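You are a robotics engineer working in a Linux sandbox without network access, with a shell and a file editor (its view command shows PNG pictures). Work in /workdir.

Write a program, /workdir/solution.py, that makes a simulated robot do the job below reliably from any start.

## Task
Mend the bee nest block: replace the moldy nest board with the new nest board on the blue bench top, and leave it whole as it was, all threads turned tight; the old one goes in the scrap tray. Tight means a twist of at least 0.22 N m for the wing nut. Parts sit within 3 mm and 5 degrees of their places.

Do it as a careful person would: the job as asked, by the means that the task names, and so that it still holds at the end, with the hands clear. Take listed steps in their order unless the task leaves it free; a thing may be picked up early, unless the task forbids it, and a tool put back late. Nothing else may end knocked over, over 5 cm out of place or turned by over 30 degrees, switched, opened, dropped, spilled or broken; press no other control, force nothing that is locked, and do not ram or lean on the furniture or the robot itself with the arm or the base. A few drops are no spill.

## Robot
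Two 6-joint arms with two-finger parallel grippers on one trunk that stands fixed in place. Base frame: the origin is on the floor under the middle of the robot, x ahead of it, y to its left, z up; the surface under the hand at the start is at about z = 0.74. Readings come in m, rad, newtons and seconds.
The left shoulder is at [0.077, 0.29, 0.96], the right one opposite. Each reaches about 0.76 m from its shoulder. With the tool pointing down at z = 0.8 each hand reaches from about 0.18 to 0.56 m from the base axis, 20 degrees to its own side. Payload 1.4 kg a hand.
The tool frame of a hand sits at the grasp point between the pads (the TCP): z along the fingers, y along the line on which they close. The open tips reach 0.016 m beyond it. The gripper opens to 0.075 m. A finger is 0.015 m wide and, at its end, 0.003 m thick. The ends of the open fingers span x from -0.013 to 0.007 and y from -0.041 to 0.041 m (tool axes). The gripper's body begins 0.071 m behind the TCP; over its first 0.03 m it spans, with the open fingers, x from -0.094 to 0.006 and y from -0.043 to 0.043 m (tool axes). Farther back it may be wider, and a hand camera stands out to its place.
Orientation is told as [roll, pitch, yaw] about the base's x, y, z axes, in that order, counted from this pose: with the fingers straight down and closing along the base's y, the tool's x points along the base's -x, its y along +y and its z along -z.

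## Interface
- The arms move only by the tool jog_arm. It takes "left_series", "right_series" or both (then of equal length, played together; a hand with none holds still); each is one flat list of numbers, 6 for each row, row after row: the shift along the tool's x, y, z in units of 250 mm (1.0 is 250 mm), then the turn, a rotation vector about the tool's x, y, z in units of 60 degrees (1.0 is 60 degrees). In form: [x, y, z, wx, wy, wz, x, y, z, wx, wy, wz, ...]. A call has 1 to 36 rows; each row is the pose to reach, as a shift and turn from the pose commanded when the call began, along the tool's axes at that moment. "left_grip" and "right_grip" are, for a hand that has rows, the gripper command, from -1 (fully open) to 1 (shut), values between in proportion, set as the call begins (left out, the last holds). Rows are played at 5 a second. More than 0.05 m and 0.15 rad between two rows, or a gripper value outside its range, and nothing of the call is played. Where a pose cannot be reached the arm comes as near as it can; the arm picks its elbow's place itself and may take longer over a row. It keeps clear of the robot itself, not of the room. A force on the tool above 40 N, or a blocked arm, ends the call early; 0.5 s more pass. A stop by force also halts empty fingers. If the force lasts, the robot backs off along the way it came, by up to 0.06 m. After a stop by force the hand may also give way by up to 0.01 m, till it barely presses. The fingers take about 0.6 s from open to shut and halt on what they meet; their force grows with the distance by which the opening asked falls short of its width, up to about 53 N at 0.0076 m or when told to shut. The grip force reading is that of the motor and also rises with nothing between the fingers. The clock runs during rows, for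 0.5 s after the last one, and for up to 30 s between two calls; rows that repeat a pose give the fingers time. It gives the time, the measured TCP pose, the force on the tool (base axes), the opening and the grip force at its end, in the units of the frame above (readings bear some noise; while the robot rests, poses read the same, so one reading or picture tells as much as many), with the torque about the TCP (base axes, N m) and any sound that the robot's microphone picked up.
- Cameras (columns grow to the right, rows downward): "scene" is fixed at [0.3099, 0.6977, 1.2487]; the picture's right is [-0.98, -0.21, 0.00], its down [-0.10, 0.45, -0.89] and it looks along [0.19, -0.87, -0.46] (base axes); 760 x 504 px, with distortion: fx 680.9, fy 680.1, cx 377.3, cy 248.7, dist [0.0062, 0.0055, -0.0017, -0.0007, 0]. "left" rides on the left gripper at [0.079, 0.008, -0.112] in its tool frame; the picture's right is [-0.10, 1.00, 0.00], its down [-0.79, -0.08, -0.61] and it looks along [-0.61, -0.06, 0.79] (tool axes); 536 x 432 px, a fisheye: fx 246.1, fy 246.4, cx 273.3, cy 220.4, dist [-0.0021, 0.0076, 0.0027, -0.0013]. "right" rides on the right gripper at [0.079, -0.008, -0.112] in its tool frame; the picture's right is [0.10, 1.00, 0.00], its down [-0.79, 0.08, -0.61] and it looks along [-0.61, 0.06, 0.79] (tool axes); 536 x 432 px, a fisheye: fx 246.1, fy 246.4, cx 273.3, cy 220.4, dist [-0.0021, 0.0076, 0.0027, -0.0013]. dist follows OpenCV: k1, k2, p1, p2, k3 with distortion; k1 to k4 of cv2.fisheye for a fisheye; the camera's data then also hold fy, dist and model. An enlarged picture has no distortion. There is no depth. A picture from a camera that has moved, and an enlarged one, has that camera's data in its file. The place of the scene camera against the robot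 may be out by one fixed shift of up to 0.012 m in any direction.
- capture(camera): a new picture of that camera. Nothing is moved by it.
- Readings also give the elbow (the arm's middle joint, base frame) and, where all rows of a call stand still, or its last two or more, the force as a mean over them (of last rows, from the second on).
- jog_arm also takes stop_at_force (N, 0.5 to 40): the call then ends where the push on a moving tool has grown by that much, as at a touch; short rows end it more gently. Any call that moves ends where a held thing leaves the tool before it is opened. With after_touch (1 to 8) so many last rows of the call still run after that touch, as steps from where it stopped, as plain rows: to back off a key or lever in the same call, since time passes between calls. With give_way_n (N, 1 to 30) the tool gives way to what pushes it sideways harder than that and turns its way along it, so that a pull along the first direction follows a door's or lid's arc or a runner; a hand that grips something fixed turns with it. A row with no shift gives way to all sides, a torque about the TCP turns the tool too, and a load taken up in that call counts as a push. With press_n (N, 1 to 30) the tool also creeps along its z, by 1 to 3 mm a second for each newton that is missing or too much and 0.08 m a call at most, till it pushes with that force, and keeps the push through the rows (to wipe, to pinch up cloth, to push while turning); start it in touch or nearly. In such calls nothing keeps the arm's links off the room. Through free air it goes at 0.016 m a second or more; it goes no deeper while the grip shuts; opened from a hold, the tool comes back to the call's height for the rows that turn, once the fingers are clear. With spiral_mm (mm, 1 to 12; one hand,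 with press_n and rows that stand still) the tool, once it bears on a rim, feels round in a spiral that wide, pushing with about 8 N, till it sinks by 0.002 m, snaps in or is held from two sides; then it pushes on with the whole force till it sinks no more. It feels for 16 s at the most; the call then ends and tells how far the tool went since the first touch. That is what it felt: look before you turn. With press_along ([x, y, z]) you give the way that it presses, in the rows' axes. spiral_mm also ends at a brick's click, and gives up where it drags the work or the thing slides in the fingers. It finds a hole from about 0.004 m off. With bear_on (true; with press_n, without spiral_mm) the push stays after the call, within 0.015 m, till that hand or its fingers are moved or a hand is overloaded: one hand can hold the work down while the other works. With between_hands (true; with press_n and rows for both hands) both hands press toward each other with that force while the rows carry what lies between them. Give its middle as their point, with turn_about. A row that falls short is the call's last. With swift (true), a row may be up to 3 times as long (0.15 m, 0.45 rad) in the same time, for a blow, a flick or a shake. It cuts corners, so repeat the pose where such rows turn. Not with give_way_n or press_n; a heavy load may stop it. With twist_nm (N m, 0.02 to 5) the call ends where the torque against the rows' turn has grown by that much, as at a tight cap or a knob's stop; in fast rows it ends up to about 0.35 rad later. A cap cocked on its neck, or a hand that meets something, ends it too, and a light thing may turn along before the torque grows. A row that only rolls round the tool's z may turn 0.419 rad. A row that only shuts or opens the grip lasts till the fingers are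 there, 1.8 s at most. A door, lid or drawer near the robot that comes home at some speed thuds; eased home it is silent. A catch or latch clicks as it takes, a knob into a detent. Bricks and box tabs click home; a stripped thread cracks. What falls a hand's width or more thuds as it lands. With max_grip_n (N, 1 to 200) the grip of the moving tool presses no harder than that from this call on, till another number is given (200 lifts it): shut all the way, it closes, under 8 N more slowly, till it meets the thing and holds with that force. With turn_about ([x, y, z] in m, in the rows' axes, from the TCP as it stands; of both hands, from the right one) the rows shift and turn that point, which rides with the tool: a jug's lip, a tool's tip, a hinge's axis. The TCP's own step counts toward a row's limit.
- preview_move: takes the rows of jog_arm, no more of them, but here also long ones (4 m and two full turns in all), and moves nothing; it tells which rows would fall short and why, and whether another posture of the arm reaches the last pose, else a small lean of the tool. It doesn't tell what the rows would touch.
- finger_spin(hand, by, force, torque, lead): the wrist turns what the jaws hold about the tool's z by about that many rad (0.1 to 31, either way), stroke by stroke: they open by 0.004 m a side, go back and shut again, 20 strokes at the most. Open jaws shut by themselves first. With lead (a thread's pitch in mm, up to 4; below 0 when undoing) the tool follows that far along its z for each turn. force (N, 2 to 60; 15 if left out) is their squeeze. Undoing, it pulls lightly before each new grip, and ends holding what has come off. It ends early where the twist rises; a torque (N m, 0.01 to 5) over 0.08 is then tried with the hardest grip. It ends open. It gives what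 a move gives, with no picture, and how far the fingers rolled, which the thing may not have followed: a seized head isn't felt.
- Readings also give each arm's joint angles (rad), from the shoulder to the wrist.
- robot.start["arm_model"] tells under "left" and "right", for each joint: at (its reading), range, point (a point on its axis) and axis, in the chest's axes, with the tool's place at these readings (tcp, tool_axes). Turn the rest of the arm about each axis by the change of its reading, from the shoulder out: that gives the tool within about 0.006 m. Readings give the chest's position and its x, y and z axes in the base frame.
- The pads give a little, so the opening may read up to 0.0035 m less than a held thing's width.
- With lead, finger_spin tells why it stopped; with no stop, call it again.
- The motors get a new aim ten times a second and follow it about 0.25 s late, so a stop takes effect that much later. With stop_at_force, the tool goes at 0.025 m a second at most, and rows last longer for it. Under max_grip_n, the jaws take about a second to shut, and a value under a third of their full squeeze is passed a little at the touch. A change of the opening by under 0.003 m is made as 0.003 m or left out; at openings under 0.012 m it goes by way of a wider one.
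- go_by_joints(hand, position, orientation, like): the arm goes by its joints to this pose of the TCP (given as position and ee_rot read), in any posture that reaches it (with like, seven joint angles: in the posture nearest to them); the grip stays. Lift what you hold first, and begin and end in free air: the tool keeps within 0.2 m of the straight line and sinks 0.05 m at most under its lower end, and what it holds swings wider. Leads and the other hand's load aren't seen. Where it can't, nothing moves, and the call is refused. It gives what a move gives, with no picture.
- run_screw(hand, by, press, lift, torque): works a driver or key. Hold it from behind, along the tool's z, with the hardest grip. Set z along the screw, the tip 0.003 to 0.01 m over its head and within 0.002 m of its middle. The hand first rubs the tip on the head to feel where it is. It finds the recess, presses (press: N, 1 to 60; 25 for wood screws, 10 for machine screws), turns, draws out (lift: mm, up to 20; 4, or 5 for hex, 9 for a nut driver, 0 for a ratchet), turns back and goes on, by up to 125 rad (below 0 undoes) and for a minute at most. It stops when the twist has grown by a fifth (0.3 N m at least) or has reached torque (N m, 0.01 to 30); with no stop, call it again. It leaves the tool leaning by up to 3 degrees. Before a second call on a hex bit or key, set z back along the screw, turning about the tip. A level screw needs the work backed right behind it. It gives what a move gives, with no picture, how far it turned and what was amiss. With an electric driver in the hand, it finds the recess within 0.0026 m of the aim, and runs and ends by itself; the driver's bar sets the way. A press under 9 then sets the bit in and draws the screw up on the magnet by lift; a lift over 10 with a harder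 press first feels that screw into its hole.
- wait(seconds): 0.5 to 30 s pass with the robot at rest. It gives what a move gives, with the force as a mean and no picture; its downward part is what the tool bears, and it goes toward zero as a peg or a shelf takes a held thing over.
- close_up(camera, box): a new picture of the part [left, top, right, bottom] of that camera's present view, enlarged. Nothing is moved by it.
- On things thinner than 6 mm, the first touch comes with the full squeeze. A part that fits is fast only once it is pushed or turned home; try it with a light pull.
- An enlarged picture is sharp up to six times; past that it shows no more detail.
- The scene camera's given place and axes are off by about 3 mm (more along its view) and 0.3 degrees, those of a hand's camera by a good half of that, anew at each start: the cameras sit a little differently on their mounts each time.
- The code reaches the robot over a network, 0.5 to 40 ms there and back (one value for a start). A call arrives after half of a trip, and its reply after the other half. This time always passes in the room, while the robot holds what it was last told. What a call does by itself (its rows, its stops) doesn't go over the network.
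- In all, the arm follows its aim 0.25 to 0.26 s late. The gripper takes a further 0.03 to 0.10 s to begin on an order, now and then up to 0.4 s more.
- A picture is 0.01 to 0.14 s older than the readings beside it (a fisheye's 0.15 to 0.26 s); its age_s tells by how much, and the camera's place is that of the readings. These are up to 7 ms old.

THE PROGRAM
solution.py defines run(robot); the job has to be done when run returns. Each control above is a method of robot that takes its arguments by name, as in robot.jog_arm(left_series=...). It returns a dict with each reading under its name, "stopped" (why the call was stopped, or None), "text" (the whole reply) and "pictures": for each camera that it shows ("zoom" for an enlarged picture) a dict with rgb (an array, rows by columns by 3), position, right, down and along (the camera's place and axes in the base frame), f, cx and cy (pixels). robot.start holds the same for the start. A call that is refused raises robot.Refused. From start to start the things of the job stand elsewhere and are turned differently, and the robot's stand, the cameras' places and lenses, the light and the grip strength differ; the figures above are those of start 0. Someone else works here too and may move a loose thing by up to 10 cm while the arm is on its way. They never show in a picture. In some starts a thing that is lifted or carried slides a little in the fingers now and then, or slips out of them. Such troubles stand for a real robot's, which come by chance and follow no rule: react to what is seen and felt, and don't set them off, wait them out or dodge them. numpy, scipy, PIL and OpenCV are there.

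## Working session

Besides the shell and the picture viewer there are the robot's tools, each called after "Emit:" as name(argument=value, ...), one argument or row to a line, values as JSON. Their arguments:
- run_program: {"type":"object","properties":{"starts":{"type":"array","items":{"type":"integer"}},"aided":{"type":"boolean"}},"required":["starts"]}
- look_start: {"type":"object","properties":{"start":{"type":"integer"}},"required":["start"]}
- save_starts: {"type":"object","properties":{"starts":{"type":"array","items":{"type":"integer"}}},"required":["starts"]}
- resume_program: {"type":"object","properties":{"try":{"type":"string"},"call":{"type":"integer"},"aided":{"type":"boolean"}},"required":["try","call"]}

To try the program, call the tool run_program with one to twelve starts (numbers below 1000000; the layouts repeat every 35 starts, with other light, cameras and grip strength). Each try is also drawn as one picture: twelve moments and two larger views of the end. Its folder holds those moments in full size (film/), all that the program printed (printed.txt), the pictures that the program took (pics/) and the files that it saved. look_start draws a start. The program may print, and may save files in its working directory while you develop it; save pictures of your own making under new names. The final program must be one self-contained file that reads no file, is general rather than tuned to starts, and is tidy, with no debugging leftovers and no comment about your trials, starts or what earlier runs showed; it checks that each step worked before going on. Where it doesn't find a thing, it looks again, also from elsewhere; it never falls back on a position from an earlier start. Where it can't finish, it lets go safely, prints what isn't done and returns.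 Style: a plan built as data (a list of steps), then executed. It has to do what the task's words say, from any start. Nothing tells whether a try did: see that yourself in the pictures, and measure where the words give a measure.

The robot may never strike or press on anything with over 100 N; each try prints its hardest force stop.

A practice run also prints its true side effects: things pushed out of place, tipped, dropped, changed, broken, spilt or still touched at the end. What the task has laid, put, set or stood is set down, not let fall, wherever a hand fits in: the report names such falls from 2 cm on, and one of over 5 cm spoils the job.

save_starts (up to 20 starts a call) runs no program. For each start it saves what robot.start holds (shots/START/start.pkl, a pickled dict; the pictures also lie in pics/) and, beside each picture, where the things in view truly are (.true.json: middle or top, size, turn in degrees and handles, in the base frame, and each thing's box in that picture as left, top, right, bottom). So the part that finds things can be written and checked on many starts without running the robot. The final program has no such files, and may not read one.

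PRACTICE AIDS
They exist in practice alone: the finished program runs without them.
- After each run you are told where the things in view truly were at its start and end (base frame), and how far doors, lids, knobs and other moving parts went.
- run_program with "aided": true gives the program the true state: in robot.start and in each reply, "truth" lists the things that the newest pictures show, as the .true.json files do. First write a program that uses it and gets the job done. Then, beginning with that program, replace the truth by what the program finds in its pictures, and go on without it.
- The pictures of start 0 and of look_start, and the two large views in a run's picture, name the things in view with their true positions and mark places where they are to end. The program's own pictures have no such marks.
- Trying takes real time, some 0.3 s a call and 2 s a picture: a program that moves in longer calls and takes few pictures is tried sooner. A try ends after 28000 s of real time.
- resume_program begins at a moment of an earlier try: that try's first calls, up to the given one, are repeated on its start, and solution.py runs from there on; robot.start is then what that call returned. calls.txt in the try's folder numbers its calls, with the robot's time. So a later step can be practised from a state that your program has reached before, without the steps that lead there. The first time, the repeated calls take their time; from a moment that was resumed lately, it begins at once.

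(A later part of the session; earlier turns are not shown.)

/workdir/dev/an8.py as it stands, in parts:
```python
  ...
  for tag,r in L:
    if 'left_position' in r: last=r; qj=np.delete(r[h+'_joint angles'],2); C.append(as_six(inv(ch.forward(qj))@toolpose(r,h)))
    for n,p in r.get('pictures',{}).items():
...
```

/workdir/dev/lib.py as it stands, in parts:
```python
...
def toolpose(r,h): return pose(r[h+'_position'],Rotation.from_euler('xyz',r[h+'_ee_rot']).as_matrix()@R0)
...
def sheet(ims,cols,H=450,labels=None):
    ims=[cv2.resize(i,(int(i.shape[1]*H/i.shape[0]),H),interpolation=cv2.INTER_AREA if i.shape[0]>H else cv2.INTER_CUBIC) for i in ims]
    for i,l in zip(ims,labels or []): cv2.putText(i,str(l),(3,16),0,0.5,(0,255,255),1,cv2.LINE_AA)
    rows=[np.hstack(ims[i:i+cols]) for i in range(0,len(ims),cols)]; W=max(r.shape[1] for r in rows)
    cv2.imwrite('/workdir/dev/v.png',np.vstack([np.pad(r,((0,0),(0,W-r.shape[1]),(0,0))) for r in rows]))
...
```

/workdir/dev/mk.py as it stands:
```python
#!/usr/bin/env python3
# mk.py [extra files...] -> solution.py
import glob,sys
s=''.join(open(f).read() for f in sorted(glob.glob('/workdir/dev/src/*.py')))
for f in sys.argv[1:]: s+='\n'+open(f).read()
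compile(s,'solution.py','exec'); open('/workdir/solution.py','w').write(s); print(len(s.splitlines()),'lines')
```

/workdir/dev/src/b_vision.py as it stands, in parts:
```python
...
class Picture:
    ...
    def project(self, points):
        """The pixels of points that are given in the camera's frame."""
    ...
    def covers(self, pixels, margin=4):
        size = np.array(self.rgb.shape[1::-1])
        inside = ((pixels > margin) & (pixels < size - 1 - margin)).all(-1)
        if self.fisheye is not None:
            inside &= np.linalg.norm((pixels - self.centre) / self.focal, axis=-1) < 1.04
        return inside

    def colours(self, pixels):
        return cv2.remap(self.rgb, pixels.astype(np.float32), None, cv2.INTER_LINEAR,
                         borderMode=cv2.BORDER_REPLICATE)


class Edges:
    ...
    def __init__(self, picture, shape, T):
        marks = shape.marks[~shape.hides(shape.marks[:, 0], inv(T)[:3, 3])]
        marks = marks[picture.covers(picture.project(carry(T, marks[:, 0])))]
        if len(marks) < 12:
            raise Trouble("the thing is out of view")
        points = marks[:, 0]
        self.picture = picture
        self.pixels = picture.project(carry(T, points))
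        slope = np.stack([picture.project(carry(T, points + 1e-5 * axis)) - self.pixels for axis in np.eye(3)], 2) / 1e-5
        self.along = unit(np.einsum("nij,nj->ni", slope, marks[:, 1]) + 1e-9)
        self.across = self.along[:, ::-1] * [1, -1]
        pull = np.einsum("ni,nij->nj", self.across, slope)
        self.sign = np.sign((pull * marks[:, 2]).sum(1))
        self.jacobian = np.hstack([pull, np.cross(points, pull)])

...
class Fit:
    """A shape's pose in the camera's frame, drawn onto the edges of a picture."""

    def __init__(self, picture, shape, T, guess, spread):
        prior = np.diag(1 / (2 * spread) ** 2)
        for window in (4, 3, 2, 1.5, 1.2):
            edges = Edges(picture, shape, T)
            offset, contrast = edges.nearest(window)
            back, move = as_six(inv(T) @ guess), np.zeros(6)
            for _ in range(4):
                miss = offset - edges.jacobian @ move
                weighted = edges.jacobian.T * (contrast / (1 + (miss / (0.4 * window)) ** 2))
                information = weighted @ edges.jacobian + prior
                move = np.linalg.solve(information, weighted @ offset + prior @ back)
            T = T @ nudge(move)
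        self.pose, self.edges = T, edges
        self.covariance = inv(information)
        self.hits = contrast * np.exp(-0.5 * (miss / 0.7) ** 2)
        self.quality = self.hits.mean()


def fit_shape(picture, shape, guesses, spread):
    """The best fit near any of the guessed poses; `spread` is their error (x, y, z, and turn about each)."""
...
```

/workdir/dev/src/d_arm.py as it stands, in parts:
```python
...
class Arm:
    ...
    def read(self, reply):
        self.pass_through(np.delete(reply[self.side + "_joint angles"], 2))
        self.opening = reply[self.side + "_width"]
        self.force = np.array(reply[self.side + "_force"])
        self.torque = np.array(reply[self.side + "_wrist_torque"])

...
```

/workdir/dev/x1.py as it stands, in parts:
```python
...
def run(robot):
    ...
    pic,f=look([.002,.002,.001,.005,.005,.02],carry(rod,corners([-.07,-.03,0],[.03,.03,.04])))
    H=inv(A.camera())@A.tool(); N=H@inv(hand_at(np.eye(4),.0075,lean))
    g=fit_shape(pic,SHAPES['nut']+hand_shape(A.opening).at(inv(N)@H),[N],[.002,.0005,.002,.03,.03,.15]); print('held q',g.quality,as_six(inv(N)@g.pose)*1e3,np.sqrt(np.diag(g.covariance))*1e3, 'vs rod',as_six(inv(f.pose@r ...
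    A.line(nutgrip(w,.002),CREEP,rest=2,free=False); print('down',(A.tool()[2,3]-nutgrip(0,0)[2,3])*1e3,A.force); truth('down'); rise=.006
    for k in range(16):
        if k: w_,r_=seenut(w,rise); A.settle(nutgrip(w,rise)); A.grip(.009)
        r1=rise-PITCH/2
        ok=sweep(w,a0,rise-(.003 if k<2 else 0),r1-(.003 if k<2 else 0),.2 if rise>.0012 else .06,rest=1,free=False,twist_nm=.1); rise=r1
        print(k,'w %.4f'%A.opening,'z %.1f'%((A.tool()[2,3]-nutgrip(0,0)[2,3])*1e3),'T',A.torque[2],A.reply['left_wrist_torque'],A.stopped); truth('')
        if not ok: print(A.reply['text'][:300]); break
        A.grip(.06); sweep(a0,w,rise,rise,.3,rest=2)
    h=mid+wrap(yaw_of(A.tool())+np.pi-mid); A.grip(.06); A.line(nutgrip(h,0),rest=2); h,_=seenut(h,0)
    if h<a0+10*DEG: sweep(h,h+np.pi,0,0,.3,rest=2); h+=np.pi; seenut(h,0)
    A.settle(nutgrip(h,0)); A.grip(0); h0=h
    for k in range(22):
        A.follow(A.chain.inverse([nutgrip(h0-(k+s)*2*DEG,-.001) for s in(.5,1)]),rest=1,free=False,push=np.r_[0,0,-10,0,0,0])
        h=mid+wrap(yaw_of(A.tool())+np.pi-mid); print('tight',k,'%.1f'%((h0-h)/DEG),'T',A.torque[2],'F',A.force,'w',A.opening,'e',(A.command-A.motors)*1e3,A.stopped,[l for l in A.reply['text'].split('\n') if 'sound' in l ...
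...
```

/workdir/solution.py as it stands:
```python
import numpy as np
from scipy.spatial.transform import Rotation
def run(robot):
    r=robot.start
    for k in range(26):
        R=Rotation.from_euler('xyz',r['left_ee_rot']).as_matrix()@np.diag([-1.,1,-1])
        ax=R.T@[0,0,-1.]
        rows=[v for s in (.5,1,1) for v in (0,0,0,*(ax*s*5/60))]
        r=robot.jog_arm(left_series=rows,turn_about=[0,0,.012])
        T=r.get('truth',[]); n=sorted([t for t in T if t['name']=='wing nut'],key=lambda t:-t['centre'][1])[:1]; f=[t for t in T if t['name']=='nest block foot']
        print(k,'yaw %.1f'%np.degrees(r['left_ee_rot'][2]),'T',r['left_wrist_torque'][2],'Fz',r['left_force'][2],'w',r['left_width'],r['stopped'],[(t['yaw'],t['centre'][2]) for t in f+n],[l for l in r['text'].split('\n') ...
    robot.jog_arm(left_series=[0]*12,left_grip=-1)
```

```bash
cd /workdir; cat > dev/c1.py <<'E'
import sys; sys.path.insert(0,'dev'); from lib import *
import collections
R=collections.defaultdict(list)
def ch(c): l=np.log(c+4); return np.stack([l[...,0]-l[...,1],l[...,1]-l[...,2],l[...,1]],-1)
for s in range(35):
    st=pickle.load(open(f'shots/{s}/start.pkl','rb'))
    T={}
    for f in glob.glob(f'shots/{s}/pics/*.true.json'):
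        d=json.load(open(f)); d=d if isinstance(d,list) else d.get('things',d)
        for t in d: T[(t['name'],tuple(t['centre']))]=t
    T=list(T.values())
    if s==0: print(T[0])
    for h in('left','right'):
        p=Picture(st['pictures'][h]); C=inv(p.told_pose)
        def samp(P):
            u=p.project(carry(C,P)); ok=p.covers(u)&~hand_shape(.075).at(toolpose(st,h)).hides(P,p.told_pose[:3,3])
            return ch(p.colours(u[ok][None])[0]) if ok.sum()>15 else None
        g=np.stack(np.meshgrid(np.arange(.3,.6,.005),np.arange(-.3,.3,.005),[.74]),-1).reshape(-1,3)
        b=np.median(samp(g),0); R['bench'].append(b)
        for t in T:
            n=t['name']
            if n=='nest board' and t['centre'][2]<.75 and h=='left': size,z=BOARD*.7,.755
            elif n=='roof board': size,z=ROOF*.5,.853
            elif n=='scrap tray' and h=='right': size,z=TRAY*.7,.75
            else: continue
            P=carry(level(*t['centre'][:2],z,(t['yaw']+90)*DEG),(np.random.rand(200,3)-.5)*size*[1,1,0]); v=samp(P)
            if v is not None: R[n].append(np.median(v,0)-b)
for k,v in R.items(): v=np.array(v); print(k,len(v),'p5',np.percentile(v,5,0),'med',np.median(v,0),'p95',np.percentile(v,95,0))
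E
python3 dev/c1.py; cat dev/tab.py | head -20; python3 dev/tab.py
```

```text
import json,pickle,numpy as np
for i in range(35):
    s=pickle.load(open(f'shots/{i}/start.pkl','rb'))
    T={}
    for c in ['scene','left','right']:
        for t in json.load(open(f'shots/{i}/pics/000_{c}.true.json'))['things']:
            if 'centre' in t: T[(t['name'],tuple(t['centre']))]=t
    T=list(T.values())
    foot=[t for t in T if t['name']=='nest block foot'][0]
    nb=[t for t in T if t['name']=='nest board']
    new=[t for t in nb if t['centre'][2]<0.755]
    m=[t for t in T if t['name']=='moldy nest board']
    tray=[t for t in T if t['name']=='scrap tray']
    nuts=[t for t in T if t['name']=='wing nut']
    print(i,'foot',foot['centre'],foot['yaw'],foot['size'],'n',len(nb),'new',[(t['centre'],t['yaw'],t['tilt']) for t in new],'mold',[(t['centre'][2],t['yaw']) for t in m],'tray',[(t['centre'][:2],t['yaw']) for t in tray],'nuts',[(t['centre'][2],t['yaw']) for t in nuts],'cam',s['pictures']['scene']['position'].round(2),s['pictures']['scene']['f'])
    print('     ',sorted(set(t['name'] for t in T)-{'nest board','moldy nest board','scrap tray','wing nut','nest block foot','roof board'}), s['chest position'])
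0 foot [0.455, 0.035, 0.804] -30.0 [0.1, 0.19, 0.129] n 5 new [([0.565, 0.191, 0.747], -88.0, 0)] mold [(0.799, -30.0)] tray [([0.561, -0.2], -118.0)] nuts [(0.862, -30.0), (0.862, -30.0)] cam [0.31 0.7  1.25] 680.9
      ['escape cone'] [0.0001, -0.0001, 0.96]
1 foot [0.405, 0.085, 0.804] -30.0 [0.1, 0.19, 0.129] n 5 new [([0.375, 0.272, 0.747], 116.0, 0)] mold [(0.799, -30.0)] tray [([0.394, -0.133], -94.0)] nuts [(0.862, -30.0), (0.862, -30.0)] cam [-0.09  1.07  1.19] 680.9
      ['escape cone', 'frame feeder', 'short batten'] [-0.0002, 0.0, 0.9599]
2 foot [0.405, 0.085, 0.804] -30.0 [0.1, 0.19, 0.129] n 5 new [([0.393, 0.307, 0.747], 68.0, 0)] mold [(0.799, -30.0)] tray [([0.46, -0.147], -108.0)] nuts [(0.862, -30.0), (0.862, -30.0)] cam [-0.06  1.06  1.3 ] 680.9
      ['escape cone', 'short batten'] [0.0002, 0.0003, 0.96]
3 foot [0.455, 0.135, 0.804] -30.0 [0.1, 0.19, 0.129] n 5 new [([0.436, 0.335, 0.747], 127.0, 0)] mold [(0.799, -30.0)] tray [([0.484, -0.138], -92.0)] nuts [(0.862, -30.0), (0.862, -30.0)] cam [-0.03  1.07  1.36] 680.9
      ['escape cone'] [0.0001, -0.0, 0.96]
4 foot [0.405, -0.065, 0.804] -30.0 [0.1, 0.19, 0.129] n 5 new [([0.436, 0.206, 0.747], -149.0, 0)] mold [(0.799, -30.0)] tray [([0.424, -0.326], -100.0)] nuts [(0.862, -30.0), (0.862, -30.0)] cam [0.24 0.74 1.16] 642.9
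      ['escape cone'] [-0.0002, 0.0, 0.9601]
5 foot [0.505, 0.085, 0.804] -30.0 [0.1, 0.19, 0.129] n 5 new [([0.509, 0.301, 0.747], 117.0, 0)] mold [(0.799, -30.0)] tray [([0.454, -0.112], -95.0)] nuts [(0.862, -30.0), (0.862, -30.0)] cam [ 0.02 -0.97  1.14] 680.9
      ['escape cone'] [-0.0, 0.0001, 0.9601]
6 foot [0.405, -0.065, 0.804] -30.0 [0.1, 0.19, 0.129] n 5 new [([0.458, 0.15, 0.747], 21.0, 0)] mold [(0.799, -30.0)] tray [([0.401, -0.327], -92.0)] nuts [(0.862, -30.0), (0.862, -30.0)] cam [0.11 0.68 1.09] 680.9
      ['escape cone', 'short batten'] [-0.0001, 0.0, 0.9599]
7 foot [0.405, -0.015, 0.804] -30.0 [0.1, 0.19, 0.129] n 5 new [([0.419, 0.199, 0.747], 138.0, 0)] mold [(0.799, -30.0)] tray [([0.355, -0.292], -77.0)] nuts [(0.862, -30.0), (0.862, -30.0)] cam [0.16 1.05 1.34] 680.9
      ['escape cone', 'leaflet', 'short batten'] [-0.0, -0.0, 0.96]
8 foot [0.405, 0.035, 0.804] -30.0 [0.1, 0.19, 0.129] n 5 new [([0.349, 0.294, 0.747], 95.0, 0)] mold [(0.799, -30.0)] tray [([0.439, -0.235], -97.0)] nuts [(0.862, -30.0), (0.862, -30.0)] cam [0.1  0.77 1.09] 680.9
      ['escape cone', 'short batten'] [0.0002, 0.0, 0.9601]
9 foot [0.455, 0.085, 0.804] -30.0 [0.1, 0.19, 0.129] n 5 new [([0.486, 0.276, 0.747], 116.0, 0)] mold [(0.799, -30.0)] tray [([0.422, -0.178], -86.0)] nuts [(0.862, -30.0), (0.862, -30.0)] cam [0.17 1.16 1.13] 680.9
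      ['escape cone'] [-0.0001, 0.0001, 0.9599]
10 foot [0.455, -0.065, 0.804] -30.0 [0.1, 0.19, 0.129] n 5 new [([0.459, 0.123, 0.747], -101.0, 0)] mold [(0.799, -30.0)] tray [([0.463, -0.318], -110.0)] nuts [(0.862, -30.0), (0.862, -30.0)] cam [0.17 0.65 1.1 ] 633.2
      ['escape cone'] [0.0, -0.0002, 0.96]
11 foot [0.405, 0.035, 0.804] -30.0 [0.1, 0.19, 0.129] n 5 new [([0.317, 0.278, 0.747], -7.0, 0)] mold [(0.799, -30.0)] tray [([0.351, -0.242], -79.0)] nuts [(0.862, -30.0), (0.862, -30.0)] cam [-0.13  1.04  1.32] 680.9
      ['escape cone', 'short batten'] [-0.0001, 0.0001, 0.9599]
12 foot [0.455, -0.065, 0.804] -30.0 [0.1, 0.19, 0.129] n 5 new [([0.429, 0.157, 0.747], 154.0, 0)] mold [(0.799, -30.0)] tray [([0.407, -0.334], -70.0)] nuts [(0.862, -30.0), (0.862, -30.0)] cam [-0.01  0.63  1.07] 680.9
      ['escape cone', 'short batten'] [0.0001, -0.0001, 0.96]
13 foot [0.405, 0.085, 0.804] -30.0 [0.1, 0.19, 0.129] n 5 new [([0.441, 0.246, 0.747], -96.0, 0)] mold [(0.799, -30.0)] tray [([0.366, -0.144], -73.0)] nuts [(0.862, -30.0), (0.862, -30.0)] cam [-0.2   0.99  1.13] 680.9
      ['escape cone', 'short batten'] [0.0001, -0.0001, 0.9598]
14 foot [0.505, 0.085, 0.804] -30.0 [0.1, 0.19, 0.129] n 5 new [([0.451, 0.322, 0.747], 76.0, 0)] mold [(0.799, -30.0)] tray [([0.537, -0.199], -92.0)] nuts [(0.862, -30.0), (0.862, -30.0)] cam [-0.1   1.05  1.26] 680.9
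      ['escape cone'] [0.0, -0.0, 0.96]
15 foot [0.455, -0.015, 0.804] -30.0 [0.1, 0.19, 0.129] n 5 new [([0.548, 0.159, 0.747], -108.0, 0)] mold [(0.799, -30.0)] tray [([0.427, -0.261], -95.0)] nuts [(0.862, -30.0), (0.862, -30.0)] cam [0.05 0.98 1.35] 680.9
      ['escape cone'] [0.0001, 0.0001, 0.9601]
16 foot [0.505, 0.135, 0.804] -30.0 [0.1, 0.19, 0.129] n 5 new [([0.605, 0.367, 0.747], -86.0, 0)] mold [(0.799, -30.0)] tray [([0.469, -0.144], -68.0)] nuts [(0.862, -30.0), (0.862, -30.0)] cam [0.02 0.78 1.11] 680.9
      ['escape cone'] [0.0002, 0.0, 0.9601]
17 foot [0.455, 0.085, 0.804] -30.0 [0.1, 0.19, 0.129] n 5 new [([0.5, 0.267, 0.747], 76.0, 0)] mold [(0.799, -30.0)] tray [([0.507, -0.14], -84.0)] nuts [(0.862, -30.0), (0.862, -30.0)] cam [-0.31  0.82  1.34] 680.9
      ['escape cone'] [0.0, -0.0001, 0.96]
18 foot [0.505, 0.135, 0.804] -30.0 [0.1, 0.19, 0.129] n 5 new [([0.458, 0.361, 0.747], 8.0, 0)] mold [(0.799, -30.0)] tray [([0.478, -0.116], -109.0)] nuts [(0.862, -30.0), (0.862, -30.0)] cam [0.29 0.88 1.24] 581.1
      ['escape cone'] [0.0001, -0.0002, 0.9602]
19 foot [0.405, -0.015, 0.804] -30.0 [0.1, 0.19, 0.129] n 5 new [([0.39, 0.189, 0.747], 30.0, 0)] mold [(0.799, -30.0)] tray [([0.525, -0.27], -79.0)] nuts [(0.862, -30.0), (0.862, -30.0)] cam [0.12 0.71 1.09] 632.2
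      ['escape cone', 'short batten'] [-0.0001, 0.0001, 0.9599]
20 foot [0.405, -0.015, 0.804] -30.0 [0.1, 0.19, 0.129] n 5 new [([0.475, 0.204, 0.747], 112.0, 0)] mold [(0.799, -30.0)] tray [([0.492, -0.267], -108.0)] nuts [(0.862, -30.0), (0.862, -30.0)] cam [0.26 0.75 1.09] 636.1
      ['escape cone', 'short batten'] [0.0001, -0.0001, 0.9599]
21 foot [0.355, 0.085, 0.804] -30.0 [0.1, 0.19, 0.129] n 5 new [([0.348, 0.283, 0.747], -56.0, 0)] mold [(0.799, -30.0)] tray [([0.456, -0.143], -89.0)] nuts [(0.862, -30.0), (0.862, -30.0)] cam [0.16 0.82 1.08] 625.4
      ['escape cone', 'leaflet', 'short batten'] [0.0, 0.0, 0.9598]
22 foot [0.455, -0.065, 0.804] -30.0 [0.1, 0.19, 0.129] n 5 new [([0.525, 0.107, 0.747], 106.0, 0)] mold [(0.799, -30.0)] tray [([0.419, -0.304], -110.0)] nuts [(0.862, -30.0), (0.862, -30.0)] cam [-0.21  0.27  1.22] 680.9
      ['escape cone'] [-0.0, 0.0, 0.9599]
23 foot [0.455, 0.085, 0.804] -30.0 [0.1, 0.19, 0.129] n 5 new [([0.388, 0.389, 0.747], -160.0, 0)] mold [(0.799, -30.0)] tray [([0.453, -0.123], -86.0)] nuts [(0.862, -30.0), (0.862, -30.0)] cam [0.04 0.9  1.24] 633.2
      ['escape cone'] [0.0, 0.0001, 0.96]
24 foot [0.405, 0.035, 0.804] -30.0 [0.1, 0.19, 0.129] n 5 new [([0.474, 0.254, 0.747], 141.0, 0)] mold [(0.799, -30.0)] tray [([0.421, -0.232], -75.0)] nuts [(0.862, -30.0), (0.862, -30.0)] cam [0.07 0.76 1.14] 680.3
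      ['escape cone'] [0.0001, -0.0, 0.9599]
25 foot [0.505, -0.065, 0.804] -30.0 [0.1, 0.19, 0.129] n 5 new [([0.428, 0.141, 0.747], -96.0, 0)] mold [(0.799, -30.0)] tray [([0.539, -0.292], -73.0)] nuts [(0.862, -30.0), (0.862, -30.0)] cam [-0.15  0.91  1.19] 680.9
      ['escape cone'] [0.0, 0.0001, 0.9601]
26 foot [0.505, 0.035, 0.804] -30.0 [0.1, 0.19, 0.129] n 5 new [([0.493, 0.258, 0.747], 59.0, 0)] mold [(0.799, -30.0)] tray [([0.563, -0.239], -58.0)] nuts [(0.862, -30.0), (0.862, -30.0)] cam [0.08 1.07 1.25] 680.9
      ['escape cone'] [-0.0, 0.0, 0.9601]
27 foot [0.405, -0.065, 0.804] -30.0 [0.1, 0.19, 0.129] n 5 new [([0.525, 0.129, 0.747], 83.0, 0)] mold [(0.799, -30.0)] tray [([0.493, -0.326], -88.0)] nuts [(0.862, -30.0), (0.862, -30.0)] cam [-0.15 -0.72  1.2 ] 680.9
      ['escape cone'] [0.0001, 0.0003, 0.9601]
28 foot [0.455, 0.035, 0.804] -30.0 [0.1, 0.19, 0.129] n 5 new [([0.544, 0.271, 0.747], 87.0, 0)] mold [(0.799, -30.0)] tray [([0.462, -0.227], -79.0)] nuts [(0.862, -30.0), (0.862, -30.0)] cam [0.02 0.75 1.11] 680.9
      ['escape cone', 'leaflet', 'short batten'] [0.0001, 0.0001, 0.96]
29 foot [0.455, 0.035, 0.804] -30.0 [0.1, 0.19, 0.129] n 5 new [([0.506, 0.238, 0.747], -162.0, 0)] mold [(0.799, -30.0)] tray [([0.419, -0.233], -67.0)] nuts [(0.862, -30.0), (0.862, -30.0)] cam [ 0.02 -0.73  1.08] 571.3
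      ['escape cone'] [-0.0, 0.0, 0.96]
30 foot [0.405, -0.065, 0.804] -30.0 [0.1, 0.19, 0.129] n 5 new [([0.559, 0.11, 0.747], -12.0, 0)] mold [(0.799, -30.0)] tray [([0.434, -0.299], -58.0)] nuts [(0.862, -30.0), (0.862, -30.0)] cam [0.27 0.67 1.26] 680.9
      ['escape cone'] [0.0, -0.0, 0.9599]
31 foot [0.405, -0.065, 0.804] -30.0 [0.1, 0.19, 0.129] n 5 new [([0.446, 0.136, 0.747], 102.0, 0)] mold [(0.799, -30.0)] tray [([0.356, -0.339], -80.0)] nuts [(0.862, -30.0), (0.862, -30.0)] cam [0.11 0.62 1.18] 680.9
      ['escape cone', 'short batten'] [0.0, -0.0001, 0.9601]
32 foot [0.405, 0.085, 0.804] -30.0 [0.1, 0.19, 0.129] n 5 new [([0.509, 0.315, 0.747], -133.0, 0)] mold [(0.799, -30.0)] tray [([0.462, -0.165], -92.0)] nuts [(0.862, -30.0), (0.862, -30.0)] cam [0.01 0.81 1.1 ] 680.9
      ['escape cone', 'frame feeder'] [-0.0001, -0.0001, 0.9599]
33 foot [0.455, 0.085, 0.804] -30.0 [0.1, 0.19, 0.129] n 5 new [([0.519, 0.395, 0.747], -173.0, 0)] mold [(0.799, -30.0)] tray [([0.428, -0.175], -106.0)] nuts [(0.862, -30.0), (0.862, -30.0)] cam [-0.03  0.82  1.15] 680.9
      ['escape cone'] [0.0, 0.0001, 0.96]
34 foot [0.405, 0.035, 0.804] -30.0 [0.1, 0.19, 0.129] n 5 new [([0.37, 0.234, 0.747], 103.0, 0)] mold [(0.799, -30.0)] tray [([0.371, -0.246], -66.0)] nuts [(0.862, -30.0), (0.862, -30.0)] cam [-0.08  1.39  1.44] 680.9
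      ['escape cone', 'leaflet'] [-0.0, -0.0001, 0.9601]Traceback (most recent call last):
  File "/workdir/dev/c1.py", line 10, in <module>
    for t in d: T[(t['name'],tuple(t['centre']))]=t
                                   ~^^^^^^^^^^
KeyError: 'centre'
```

```bash
cd /workdir; cat >> dev/lib.py <<'E'
def truths(s):
    T={}
    for c in ['scene','left','right']:
        for t in json.load(open(f'/workdir/shots/{s}/pics/000_{c}.true.json'))['things']:
            if 'centre' in t: T[(t['name'],tuple(t['centre']))]=t
    return list(T.values())
def layout(s):
    T=truths(s%35); g=lambda t:level(*t['centre'][:2],BENCH_Z,(t['yaw']+90)*DEG)
    return dict(foot=[g(t) for t in T if t['name']=='nest block foot'][0],board=[g(t) for t in T if t['name']=='nest board' and t['centre'][2]<.75][0],tray=[g(t) for t in T if t['name']=='scrap tray'][0])
E
python3 - <<'E'
s=open('/workdir/dev/c1.py').read()
a=s.index("    T={}"); b=s.index("    for h in")
open('/workdir/dev/c1.py','w').write(s[:a]+"    T=truths(s)\n"+s[b:])
E
python3 dev/c1.py; python3 -c "
import sys; sys.path.insert(0,'dev'); from lib import *
print([t for t in truths(0) if t['name'] in('scrap tray','wing nut')][:2])"
```

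```text
bench 70 p5 [-0.11 -0.09  4.79] med [-0.05 -0.04  4.97] p95 [-0.    0.    5.16]
nest board 32 p5 [0.15 0.31 0.03] med [0.22 0.38 0.16] p95 [0.29 0.43 0.26]
roof board 56 p5 [ 0.8   0.26 -0.68] med [ 1.03  0.33 -0.48] p95 [ 1.11  0.37 -0.38]
scrap tray 35 p5 [0.05 0.59 0.29] med [0.18 0.77 0.38] p95 [0.32 1.05 0.46]
[{'name': 'wing nut', 'centre': [0.426, -0.015, 0.862], 'size': [0.034, 0.013, 0.019], 'yaw': -30.0, 'tilt': 0, 'foot_top_z': [0.853, 0.872]}, {'name': 'wing nut', 'centre': [0.484, 0.085, 0.862], 'size': [0.034, 0.013, 0.019], 'yaw': -30.0, 'tilt': 0, 'foot_top_z': [0.853, 0.872]}]
```

```bash
cd /workdir; python3 - <<'E'
s=open('dev/src/a_geom.py').read()
s=s.replace('''TRAY_FLOOR = 4 * MM
''','''NUT = np.array([34, 13, 19]) * MM
SIZES = {"foot": FOOT, "board": BOARD, "roof": ROOF, "tray": TRAY, "nut": NUT}
TRAY_FLOOR = 4 * MM
''')
s=s.replace('''PITCH = 1 * MM
''','''PITCH = 1 * MM
THREAD_LENGTH = 6 * MM
''')
s=s.replace('''def level(x, y, z, yaw):''','''def twist(T, goal):
    """The shift and the turn, in base axes, that lead from a pose to another."""
    turn = Rotation.from_matrix(goal[..., :3, :3] @ T[..., :3, :3].swapaxes(-1, -2)).as_rotvec()
    return np.concatenate([goal[..., :3, 3] - T[..., :3, 3], turn], -1)


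def level(x, y, z, yaw):''')
s=s.replace('''def raised(T, dz):
    return pose((0, 0, dz)) @ T
''','''def raised(T, dz):
    return pose((0, 0, dz)) @ T


def turned(T, yaw):
    return T @ level(0, 0, 0, yaw)
''')
s=s.replace('''    return np.asarray(points) @ T[:3, :3].T + T[:3, 3]
''','''    return np.asarray(points) @ T[..., :3, :3].swapaxes(-1, -2) + T[..., None, :3, 3]
''')
s=s.replace('''

# ---------------------------------------------------------------- shapes
''','''

def lattice(*axes):
    return np.stack(np.meshgrid(*axes, indexing="ij"), -1)


def gap_to_box(points, T, size):
    """How far points are outside a box that stands on a pose."""
    out = np.abs(carry(inv(T), points) - size * [0, 0, 0.5]) - size / 2
    return np.linalg.norm(out.clip(0), axis=-1) + out.max(-1).clip(None, 0)


# ---------------------------------------------------------------- shapes
''')
s+='''

def hand_points(opening):
    """Points all over the underside of the hand: fingers, body, wrist and camera."""
    tip, root = lattice([7, 1, -5], [0, 3], [16]), lattice([9, -35, -80], [0, 26], [-60])
    one = np.linspace(tip, root, 5).reshape(-1, 3) + [0, opening / 2 / MM, 0]
    body = lattice(np.linspace(-94, 8, 5), np.linspace(-50, 50, 5), [-62]).reshape(-1, 3)
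    wrist = lattice([-100, -45, 10], [-50, 0, 50], [-130, -220]).reshape(-1, 3)
    camera = 30 * unit(lattice([-1, 0, 1], [-1, 0, 1], [0.1, 1.2]).reshape(-1, 3)) + [85, 0, -118]
    return np.vstack([one, one * [1, -1, 1], body, wrist, camera]) * MM
'''
open('dev/src/a_geom.py','w').write(s)

s=open('dev/src/c_chain.py').read()
s=s.replace('''            turn = Rotation.from_matrix(goal[..., :3, :3] @ T[..., :3, :3].swapaxes(-1, -2)).as_rotvec()
            miss = np.concatenate([goal[..., :3, 3] - T[..., :3, 3], turn], -1)
''','''            miss = twist(T, goal)
''')
s=s.replace('''        for k, twist in enumerate(self.twists):''','''        for k, screw in enumerate(self.screws):''').replace('np.sin(angle) * twist + (1 - np.cos(angle)) * (twist @ twist)','np.sin(angle) * screw + (1 - np.cos(angle)) * (screw @ screw)').replace('self.twists','self.screws')
s=s.replace('''        goal = np.asarray(goal)
''','''        count, goal = np.shape(goal)[:-2], np.reshape(goal, (-1, 4, 4))
''').replace('''        q = np.broadcast_to(self.at, goal.shape[:-2] + (6,)).copy()
''','''        q = np.tile(self.at, (len(goal), 1))
''').replace('''        q[np.abs(miss).max(-1) > 1e-4] = np.nan
        return q
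''','''        q[np.abs(miss).max(-1) > 1e-4] = np.nan
        return q.reshape(count + (6,))

    def approach(self, q, goal, tolerance, freedom):
        """The posture near q that best trades the tool's distance from a pose against each joint's turn."""
        for_goal = self.jacobian(q) / tolerance[:, None]
        miss = twist(self.forward(q), goal) / tolerance
        return q + np.linalg.solve(for_goal.T @ for_goal + np.diag(freedom ** -2.0), for_goal.T @ miss)
''')
open('dev/src/c_chain.py','w').write(s)

s=open('dev/src/b_vision.py').read()
s=s.replace('''        self.quality = self.hits.mean()
''','''        shares = unit(edges.jacobian[:, :2] + 1e-9) ** 2
        self.quality = (self.hits @ shares / (shares.sum(0) + 1)).min()
''')
s=s.replace('''    """A shape's pose in the camera's frame, drawn onto the edges of a picture."""''','''    """A shape's pose in the camera's frame, drawn onto the edges of a picture.

    Its quality is the share of edges found, lengthwise or crosswise, whichever is less.
    """''')
s=s.replace("inv(T)[:3, 3])]","inv(T)[:3, 3])]")
open('dev/src/b_vision.py','w').write(s)
E
cat > dev/src/d_arm.py <<'E'

# ---------------------------------------------------------------- what is known, and how well

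class Belief:
    """A Kalman filter over the errors of both arms and the places of the things."""

    def __init__(self):
        self.mean = np.zeros(0)
        self.covariance = np.zeros((0, 0))

    def add(self, mean, sigma):
        self.mean = np.append(self.mean, mean)
        self.covariance = linalg.block_diag(self.covariance, np.diag(np.square(sigma)))
        return np.arange(len(self.mean) - len(mean), len(self.mean))

    def copy(self, source, target):
        """Make some entries a copy of others, so that later news about the arms corrects both."""
        order = np.arange(len(self.mean))
        order[target] = source
        self.mean, self.covariance = self.mean[order], self.covariance[np.ix_(order, order)]

    def loosen(self, index, sigma):
        self.covariance[index, index] += np.square(sigma)

    def fade(self, index, keep, sigma):
        """Keep only a share of what is known about these entries."""
        self.mean[index] *= keep
        self.covariance[index] *= keep[:, None]
        self.covariance[:, index] *= keep
        self.loosen(index, sigma * np.sqrt(1 - keep ** 2))

    def linearise(self, index, function, x):
        """A function of some entries at x: its value, its slope and its covariance."""
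        value = function(x)
        slope = np.transpose([function(x + 1e-6 * axis) - value for axis in np.eye(len(x))]) / 1e-6
        return value, slope, slope @ self.covariance[np.ix_(index, index)] @ slope.T

    def update(self, index, residual, noise):
        """Draw residual(entries) toward zero, unless that would be too great a surprise."""
        mean = self.mean
        for _ in range(3):
            miss, slope, spread = self.linearise(index, residual, mean[index])
            news = slope @ (mean - self.mean)[index] - miss
            gain = self.covariance[:, index] @ slope.T @ inv(spread + noise)
            mean = self.mean + gain @ news
        self.surprise = news @ inv(spread + noise) @ news
        if self.surprise > 45:
            return False
        self.mean = mean
        self.covariance = self.covariance - gain @ (spread + noise) @ gain.T
        return True


# ---------------------------------------------------------------- moving an arm

FRICTION = np.array([5, 13.5, 7.5, 6, 7, 6]) * 1e-3
SAG = np.array([0, 0, -3, 0, 0, 0]) * 1e-3
PLAY = np.array([2.7, 1.5, 1.3, 1.2, 1.7, 1.1]) * 1e-3
WOBBLE = 1.3e-3
STIFFNESS = np.array([80, 80, 80, 10, 10, 10])
FAST, STEADY, SLOW, CREEP = 36 * MM, 22 * MM, 8 * MM, 3 * MM


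def six(shift, turn):
    return np.repeat([shift, turn], 3)


def eased(rows):
    """Shares of a path, one for each row, that start and end gently."""
    count = int(np.ceil(rows)) + 2
    k = np.arange(1, count + 1)
    pace = np.minimum(np.minimum(k, k[::-1]), 3)
    return np.cumsum(pace) / pace.sum()


def strides(poses):
    """The lengths of the steps between poses; a turn counts as it shows a sixth of a metre away."""
    steps = twist(poses[:-1], poses[1:]).reshape(-1, 2, 3)
    return (np.linalg.norm(steps, axis=2) / [1, 6]).max(1)


class Arm:
    """An arm, moved by true poses: its joints' offsets, play and friction are learnt and allowed for."""

    def __init__(self, robot, side, belief):
        self.robot, self.side, self.belief = robot, side, belief
        self.sign = 1 if side == "left" else -1
        self.chain = Chain(robot.start, side)
        self.offsets = belief.add(np.zeros(6), np.full(6, 0.03))
        self.wobble = belief.add(np.zeros(6), np.full(6, WOBBLE))
        self.play = belief.add(PLAY, 0.3 * PLAY)
        self.mount = belief.add(np.zeros(6), six(2 * MM, 0.003))
        self.errors = np.concatenate([self.offsets, self.wobble, self.play, self.mount])
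        self.friction, self.sag, self.lag = FRICTION.copy(), SAG.copy(), np.zeros(6)
        self.motors, self.command = self.chain.at, None
        self.read(robot.start)
        self.whole_view = Picture(robot.start["pictures"][side])
        self.told_mount = inv(self.chain.forward(self.motors)) @ self.whole_view.told_pose

    def read(self, reply):
        """Take in a reply; the joint angles and the pose each make up for the other's rounding."""
        turn = Rotation.from_euler("xyz", reply[self.side + "_ee_rot"]).as_matrix() @ TOOL_DOWN
        told = pose(reply[self.side + "_position"], turn)
        angles = np.delete(reply[self.side + "_joint angles"], 2)
        self.pass_through(self.chain.approach(angles, told, six(0.18 * MM, 7e-4), np.full(6, 6e-4)))
        self.opening = reply[self.side + "_width"]
        self.twist = reply[self.side + "_wrist_torque"][2]

    def pass_through(self, motors):
        """Each link trails its motor within the gear's play, and grows less well known as it turns."""
        gone = motors - self.motors
        self.lag = np.clip(self.lag + gone / PLAY, -1, 1)
        self.belief.loosen(self.offsets, 0.0012 * np.sqrt(np.abs(gone)))
        self.belief.fade(self.wobble, np.exp(-np.abs(gone) / 0.02), WOBBLE)
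        self.motors = motors

    def joints(self, errors=None):
        errors = self.belief.mean[self.errors] if errors is None else errors
        return self.motors + errors[:6] + errors[6:12] - errors[12:18] * self.lag

    def pose(self):
        return self.chain.forward(self.joints())

    def camera(self, errors=None):
        errors = self.belief.mean[self.errors] if errors is None else errors
        return self.chain.forward(self.joints(errors)) @ self.told_mount @ nudge(errors[18:24])

    def slack(self, poses):
        return self.chain.slack(self.chain.inverse(poses), self.belief.mean[self.offsets])

    def photo(self, points=None, margin=12):
        """The camera's whole view, or a close-up of these points."""
        if points is None:
            return Picture(self.robot.capture(camera=self.side)["pictures"][self.side])
        size = np.array(self.whole_view.rgb.shape[1::-1])
        pixels = self.whole_view.project(carry(inv(self.camera()), points)).clip(0, size)
        low, high = pixels.min(0) - margin, pixels.max(0) + margin
        span = np.clip((high - low).max(), 110, 330)
        corner = np.clip((low + high - span) / 2, 0, size - span)
        reply = self.robot.close_up(camera=self.side, box=[int(v) for v in (*corner, *(corner + span))])
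        return Picture(reply["pictures"]["zoom"])

    def find_fingers(self):
        """Learn from the open fingers' outline how the camera sits on the hand."""
        picture = self.photo(carry(self.pose(), corners((-0.03, -0.06, -0.04), (0.008, 0.06, 0.016))), 4)
        outline = fingertip_outline(1) + fingertip_outline(-1)
        fit = fit_shape(picture, outline, [inv(self.told_mount)], six(2 * MM, 0.003))
        return fit is not None and fit.quality > 0.5 and self.belief.update(
            self.mount, lambda x: as_six(inv(self.told_mount @ nudge(x) @ fit.pose)),
            fit.covariance + np.diag(six(0.3 * MM, 0.003) ** 2))

    def anchor(self):
        """Make the pose that is read the commanded one."""
        motors = np.clip(self.motors, *(self.chain.range + [[0.003], [-0.003]]))
        T = self.chain.forward(motors)
        turn = Rotation.from_matrix(T[:3, :3] @ TOOL_DOWN).as_euler("xyz")
        self.read(self.robot.go_by_joints(hand=self.side, position=T[:3, 3].tolist(), orientation=turn.tolist(),
                                          like=np.insert(motors, 2, 0).tolist()))
        self.command = motors

    def send(self, commands, via=(), **options):
        """Play joint commands as rows of jog_arm; tells whether all of them were played."""
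        for first in range(0, len(commands), 36):
            if self.command is None:
                self.anchor()
            batch = np.clip(commands[first:first + 36], *(self.chain.range + [[0.003], [-0.003]]))
            rows = as_six(inv(self.chain.forward(self.command)) @ self.chain.forward(batch))
            for before, row in zip(rows[:, 3:], rows[1:, 3:]):
                if before @ row < -4:
                    row -= 2 * np.pi * unit(row)
            steps = np.linalg.norm(np.diff(rows, axis=0, prepend=0).reshape(-1, 2, 3), axis=2)
            swift = {"swift": True} if (steps > [0.049, 0.147]).any() else {}
            series = (rows / six(0.25, 60 * DEG)).ravel().tolist()
            self.reply = self.robot.jog_arm(**{self.side + "_series": series}, **swift, **options)
            self.command = batch[-1]
            if self.reply["stopped"] or "out of reach" in self.reply["text"]:
                self.read(self.reply)
                self.command = None
                return False
        for motors in via:
            self.pass_through(motors)
        self.read(self.reply)
        return True

    def ways(self, path):
        """The direction in which each joint runs at each posture of a path; 0 for one that stays."""
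        ways, farthest, since = np.zeros_like(path), self.joints(), np.zeros(6, int)
        for k, posture in enumerate(path):
            for j, gone in enumerate(posture - farthest):
                onward, clear = gone * ways[k, j] > 0, abs(gone) > 1e-3
                if clear and not onward:
                    ways[since[j]:, j] = np.sign(gone)
                if clear or onward:
                    farthest[j], since[j] = posture[j], k + 1
        return ways

    def follow(self, path, rest=2, push=None, **options):
        """Run through true postures.

        In contact, `push` is the force (base axes) to press with beyond what the path itself causes.
        """
        if np.isnan(path).any():
            raise Trouble(f"the {self.side} arm cannot reach there")
        path = np.vstack([path] + [path[-1]] * rest)
        ways, before, mean = self.ways(path), self.motors, self.belief.mean
        motors = path - mean[self.offsets] - mean[self.wobble] + np.where(ways, ways, self.lag) * mean[self.play]
        commands = motors + self.sag + ways * self.friction
        if push is not None:
            commands += np.einsum("nij,i->nj", self.chain.jacobian(path)[:, :3], push) / STIFFNESS
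        if not self.send(commands, motors[:-2 - rest], **options):
            return False
        if push is None:
            short = np.clip(motors[-1] - self.motors, -0.008, 0.008) * (np.abs(self.motors - before) > 0.003)
            self.sag += 0.2 * short
            self.friction = np.clip(self.friction + 0.1 * short * ways[-1], 0.5 * FRICTION, 1.6 * FRICTION)
        return True

    def line(self, goal, pace=SLOW, **options):
        """Move the tool straight to a pose."""
        start = self.pose()
        way = as_six(inv(start) @ goal)
        shares = eased(strides(np.array([start, goal]))[0] / pace)
        return self.follow(self.chain.inverse([start @ nudge(way * share) for share in shares]), **options)

    def run_along(self, trail, pace, **options):
        """Move along a close sequence of postures."""
        gone = np.append(0, np.cumsum(strides(self.chain.forward(trail)) + 1e-9))
        marks = eased(gone[-1] / pace) * gone[-1]
        return self.follow(np.transpose([np.interp(marks, gone, angles) for angles in trail.T]), **options)

    def settle(self, goal, tolerance, **options):
        for _ in range(3):
            if np.linalg.norm(twist(self.pose(), goal)[:3]) < tolerance:
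                break
            self.line(goal, **options)

    def relax(self):
        """Stay here, with no push left in the joints."""
        self.send(np.array([self.motors + self.sag] * 2))

    def grip(self, opening):
        self.send(np.array([self.motors + self.sag] * 2), **{self.side + "_grip": 1 - 2 * opening / FULL_OPENING})
E
python3 - <<'E'
s=open('/workdir/dev/src/c_chain.py').read()
s=s.replace('''    def slack(self, q):
        """How far, in rad, a posture is from the ends of the joints and from a straight elbow."""
        ends = np.minimum(q - self.range[0], self.range[1] - q).min(-1)
        return np.nan_to_num(np.minimum(ends, 0.5 * (q[..., 2] - 0.35)), nan=-1)''','''    def slack(self, q, offsets):
        """How far, in rad, a posture is from the ends of the joints and from a straight elbow."""
        ends = np.minimum(q - offsets - self.range[0], self.range[1] - q + offsets).min(-1)
        return np.nan_to_num(np.minimum(ends, 0.5 * (q[..., 2] - 0.3)), nan=-1)''')
open('/workdir/dev/src/c_chain.py','w').write(s)
E
cat > dev/x3.py <<'E'
def run(robot):
    import pickle
    B=Belief(); out=[]; arms=[Arm(robot,s,B) for s in('left','right')]
    def hand(T,lean): return T@pose(turn=(0,-lean,0))@pose(turn=TOOL_DOWN)
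    def go(A,T): A.run_along(np.linspace(A.joints(),A.chain.inverse(T),20),FAST)
    go(arms[1],hand(level(.2,-.42,1.0,-30*DEG),0))
    for A in arms:
        go(A,hand(level(.3,.17*A.sign,1.0,0),17*DEG)); print(A.find_fingers(),B.mean[A.mount].round(4))
        r=robot.capture(camera=A.side); out.append(dict(side=A.side,data=r['pictures'][A.side],truth=r['truth'],camera=A.camera(),tool=A.pose(),B=pickle.dumps(B.__dict__),motors=A.motors,lag=A.lag))
        go(A,hand(level(.2,.42*A.sign,1.0,A.sign*30*DEG),0))
    pickle.dump(out,open('log.pkl','wb'))
E
python3 dev/mk.py dev/x3.py; python3 - <<'E'
import sys; sys.path.insert(0,'/workdir/dev'); from lib import *
st=pickle.load(open('/workdir/shots/0/start.pkl','rb'))
class R: start=st
A=Arm(R,'left',Belief()); print(A.motors,A.chain.at, A.pose())
T=np.array([raised(A.pose(),-.001*k/30) for k in range(3000)]).reshape(1000,3,4,4); t=time.time(); print(A.slack(T).shape,time.time()-t)
print(carry(A.pose(),np.zeros((5,3))).shape,carry(T,hand_points(.075)).shape)
E
```

```text
726 lines
[0.53 0.25 1.46 1.43 1.56 0.53] [0.53 0.25 1.46 1.43 1.56 0.53] [[-1.    0.    0.    0.31]
 [ 0.    1.   -0.01  0.13]
 [-0.   -0.01 -1.    1.  ]
 [ 0.    0.    0.    1.  ]]
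(1000, 3) 0.0343937873840332
(5, 3) (1000, 3, 121, 3)
```

```bash
cd /workdir; cat > dev/src/e_bench.py <<'E'

# ---------------------------------------------------------------- the bench from above

CELL = 4 * MM
GRID = lattice(np.arange(0.08, 0.84, CELL), np.arange(-0.64, 0.64, CELL), [BENCH_Z])[:, :, 0]
TINTS = {"roof": (1.0, 0.33), "board": (0.22, 0.38), "foot": (0.3, 0.45), "tray": (0.18, 0.8)}


def on_grid(field, points):
    """The values of a map at these points."""
    cells = np.rint((points[..., :2] - GRID[0, 0, :2]) / CELL).astype(int).clip(0, np.array(field.shape) - 1)
    return field[cells[..., 0], cells[..., 1]]


def tones(colours):
    """Redness, yellowness and brightness, as logarithms."""
    r, g, b = np.moveaxis(np.log(colours + 4), -1, 0)
    return np.stack([r - g, g - b, g], -1)


class View:
    """A whole picture of a hand's camera, laid out over the bench."""

    def __init__(self, picture, camera, hand):
        self.picture, self.camera, self.hand = picture, camera, hand
        self.bench = np.zeros(3)
        middle = np.linalg.norm(GRID[..., :2] - carry(camera, [(0, 0, 0.4)])[0, :2], axis=2) < 0.3
        sample = self.plane(0)[middle]
        sample = sample[np.isfinite(sample[:, 0])]
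        self.bench = np.median(sample, 0)
        for reach in (0.2, 0.12, 0.08):
            alike = np.linalg.norm(sample[:, :2] - self.bench[:2], axis=1) < reach
            self.bench = np.median(sample[alike], 0) if alike.any() else self.bench

    def plane(self, height):
        """The tones at this height over each cell, against those of the bench; NaN where unseen."""
        points = GRID + [0, 0, height]
        pixels = self.picture.project(carry(inv(self.camera), points))
        seen = self.picture.covers(pixels)
        seen[seen] = ~self.hand.hides(points[seen], self.camera[:3, 3])
        return np.where(seen[..., None], tones(self.picture.colours(pixels)) - self.bench, np.nan)

    def candidates(self, kind, height, count=3):
        """Where on the bench a rectangle of this kind's size and tint shows best at this height."""
        tint = self.plane(height)[..., :2]
        away, plain = np.linalg.norm(tint - TINTS[kind], axis=2), np.linalg.norm(tint, axis=2)
        like = np.nan_to_num(np.clip((plain - 1.3 * away) / np.linalg.norm(TINTS[kind]) * 1.5 + 0.6, 0, 1), nan=0.35)
        span = np.arange(-36, 37) * CELL
        patch = lattice(span, span, [0.0])[:, :, 0]
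        yaws, scores = np.arange(0, 180, 5) * DEG, []
        for yaw in yaws:
            gap = gap_to_box(patch, level(0, 0, -0.5, yaw), np.append(SIZES[kind][:2], 1))
            inside, around = gap < 0, (gap > 3 * MM) & (gap < 20 * MM)
            scores.append(cv2.filter2D(like, -1, inside / inside.sum() - 0.8 * around / around.sum()))
        score, yaw = np.max(scores, 0), yaws[np.argmax(scores, 0)]
        peaks = np.argwhere((score == ndimage.maximum_filter(score, 21)) & (score > 0.25))
        peaks = sorted(map(tuple, peaks), key=lambda cell: -score[cell])[:count]
        return [level(*GRID[cell], yaw[cell]) for cell in peaks]

    def bare(self):
        """The cells that show nothing but the bench top."""
        tone = self.plane(0)
        plain = (np.linalg.norm(tone[..., :2], axis=2) < 0.13) & (tone[..., 2] > -0.9) & (tone[..., 2] < 0.35)
        return ndimage.median_filter(plain, 3)
E
cat > dev/c2.py <<'E'
import sys; sys.path.insert(0,'dev'); from lib import *
ims=[];lab=[]
for s in map(int,sys.argv[1:]):
    st=pickle.load(open(f'shots/{s}/start.pkl','rb')); Ly=layout(s); o=''
    for h in('left','right'):
        p=Picture(st['pictures'][h]); t=time.time(); V=View(p,p.told_pose,hand_shape(.075).blank(.002).at(toolpose(st,h)))
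        for kind,key,z in(('roof','foot',SEAT),('board','board',.015),('tray','tray',.02)):
            if (kind,h) in(('board','right'),('tray','left')): continue
            C=V.candidates(kind,z); d=[np.linalg.norm(c[:2,3]-Ly[key][:2,3]) for c in C]
            k=int(np.argmin(d)) if d else -1; o+=' %s%s %d/%d %2.0f %3.0f|'%(h[0],kind,k,len(C),d[k]*1e3 if d else -1,wrap(yaw_of(C[k])-yaw_of(Ly[key]),np.pi)/DEG if d else 0)
        rgb=p.colours(p.project(carry(inv(V.camera),GRID))).clip(0,255).astype('u1')[...,::-1].copy(); b=V.bare()
        rgb[b,1]=np.minimum(rgb[b,1]+50.,255); ims.append(rgb[::-1,::-1].copy()); lab.append(f'{s}{h[0]}')
    print(s,o)
sheet(ims[:24],4,285,lab)
E
time python3 dev/c2.py $(seq 0 34)
```

```text
0  lroof 1/3 15   0| lboard 0/3 21  -2| rroof 0/3 426  30| rtray 0/3 41   3|
1  lroof 1/2 10   5| lboard 0/3 12  -1| rroof 0/1 395 -65| rtray 0/3  9  -6|
2  lroof 0/2  9   0| lboard 0/3 20  -3| rroof 0/2 17   5| rtray 0/3 16   3|
3  lroof 2/3 22  -5| lboard 0/3 14   3| rroof 0/2 385 -60| rtray 0/3 16  -3|
4  lroof 1/3  4   5| lboard 1/3 24   4| rroof 0/2 37  -5| rtray 0/3  6  -5|
5  lroof 1/3  3  10| lboard 1/3 189  38| rroof 0/1 44  -5| rtray 0/2 23   0|
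6  lroof 1/3 16   0| lboard 2/3 10  -1| rroof 0/3 24   0| rtray 0/3 13   2|
7  lroof 1/3 10   5| lboard 0/3 11   7| rroof 0/2  3  -5| rtray 0/3 19  -3|
8  lroof 0/2 23   0| lboard 0/3 13   0| rroof 0/2 26 -10| rtray 0/3 15  -3|
9  lroof 2/3 17 -15| lboard 2/3 165  34| rroof 0/3 410 -60| rtray 0/3  3   1|
10  lroof 0/3 27 -10| lboard 0/3 10  -4| rroof 0/3 69 -45| rtray 0/3 23   5|
11  lroof 0/2 18   0| lboard 0/3  2  -3| rroof 0/2 17   0| rtray 0/3  6   4|
12  lroof 1/3 15 -10| lboard 1/3 492  46| rroof 0/2 30   0| rtray 0/3 14   0|
13  lroof 0/2 18   0| lboard 0/3 19  -4| rroof 0/1 14   0| rtray 0/2 10   3|
14  lroof 0/2 17   0| lboard 0/3 11   4| rroof 0/2 84 -80| rtray 0/3 23  -3|
15  lroof 1/3  7   0| lboard 1/3 173  73| rroof 0/3 30   5| rtray 0/3 16   5|
16  lroof 1/3 11  -5| lboard 1/3 234  51| rroof 0/2 454  25| rtray 0/3 27  -2|
17  lroof 1/3  3   0| lboard 0/3  8  -1| rroof 0/3 406 -60| rtray 0/3  9  -1|
18  lroof 1/3 29 -10| lboard 1/3 16   2| rroof 0/1 460  35| rtray 0/3 21   4|
19  lroof 0/2 24   0| lboard 0/3 30   0| rroof 0/2 25   0| rtray 0/3 38  -1|
20  lroof 0/3 11  -5| lboard 2/3 190  38| rroof 0/2 18   0| rtray 0/3  4   3|
21  lroof 0/2  9   0| lboard 0/3 12  -4| rroof 0/2 13   0| rtray 0/3  9  -1|
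22  lroof 1/3 23   0| lboard 0/3 16  -1| rroof 0/2 65 -10| rtray 0/3 16   0|
23  lroof 0/3 17  -5| lboard 0/3 11  -5| rroof 0/2 91 -40| rtray 0/3 17   1|
24  lroof 0/2  9   5| lboard 0/3 382  39| rroof 1/3 13   5| rtray 0/3 21   0|
25  lroof 0/1 426  50| lboard 0/3 46  -4| rroof 0/3 27  -5| rtray 1/3 26  -2|
26  lroof 1/3 27 -10| lboard 0/3 30   1| rroof 0/3 396 -60| rtray 0/3 20  -2|
27  lroof 0/3 14   0| lboard 0/3 17   2| rroof 0/3  5   0| rtray 0/3 15  -2|
28  lroof 0/3 23  -5| lboard 1/3 241  63| rroof 0/3 404 -65| rtray 0/3  4  -1|
29  lroof 0/3 14 -10| lboard 2/3 399 -18| rroof 0/1 23 -10| rtray 0/3 19  -3|
30  lroof 0/3 10  -5| lboard 1/3  6  -3| rroof 1/2 13   0| rtray 0/3 23  -2|
31  lroof 1/3 18   0| lboard 0/3 18   3| rroof 0/2 17   0| rtray 0/3  6   0|
32  lroof 1/3 17   5| lboard 1/3 17   3| rroof 2/3 10   5| rtray 0/3  7   2|
33  lroof 1/2 16   5| lboard 2/3 206  -7| rroof 1/2 23  25| rtray 0/3 19  -4|
34  lroof 1/3 13   5| lboard 0/3 14   2| rroof 1/3 70 -35| rtray 0/3  4  -4|
real	0m31.080s
user	0m52.978s
sys	0m1.320s
```

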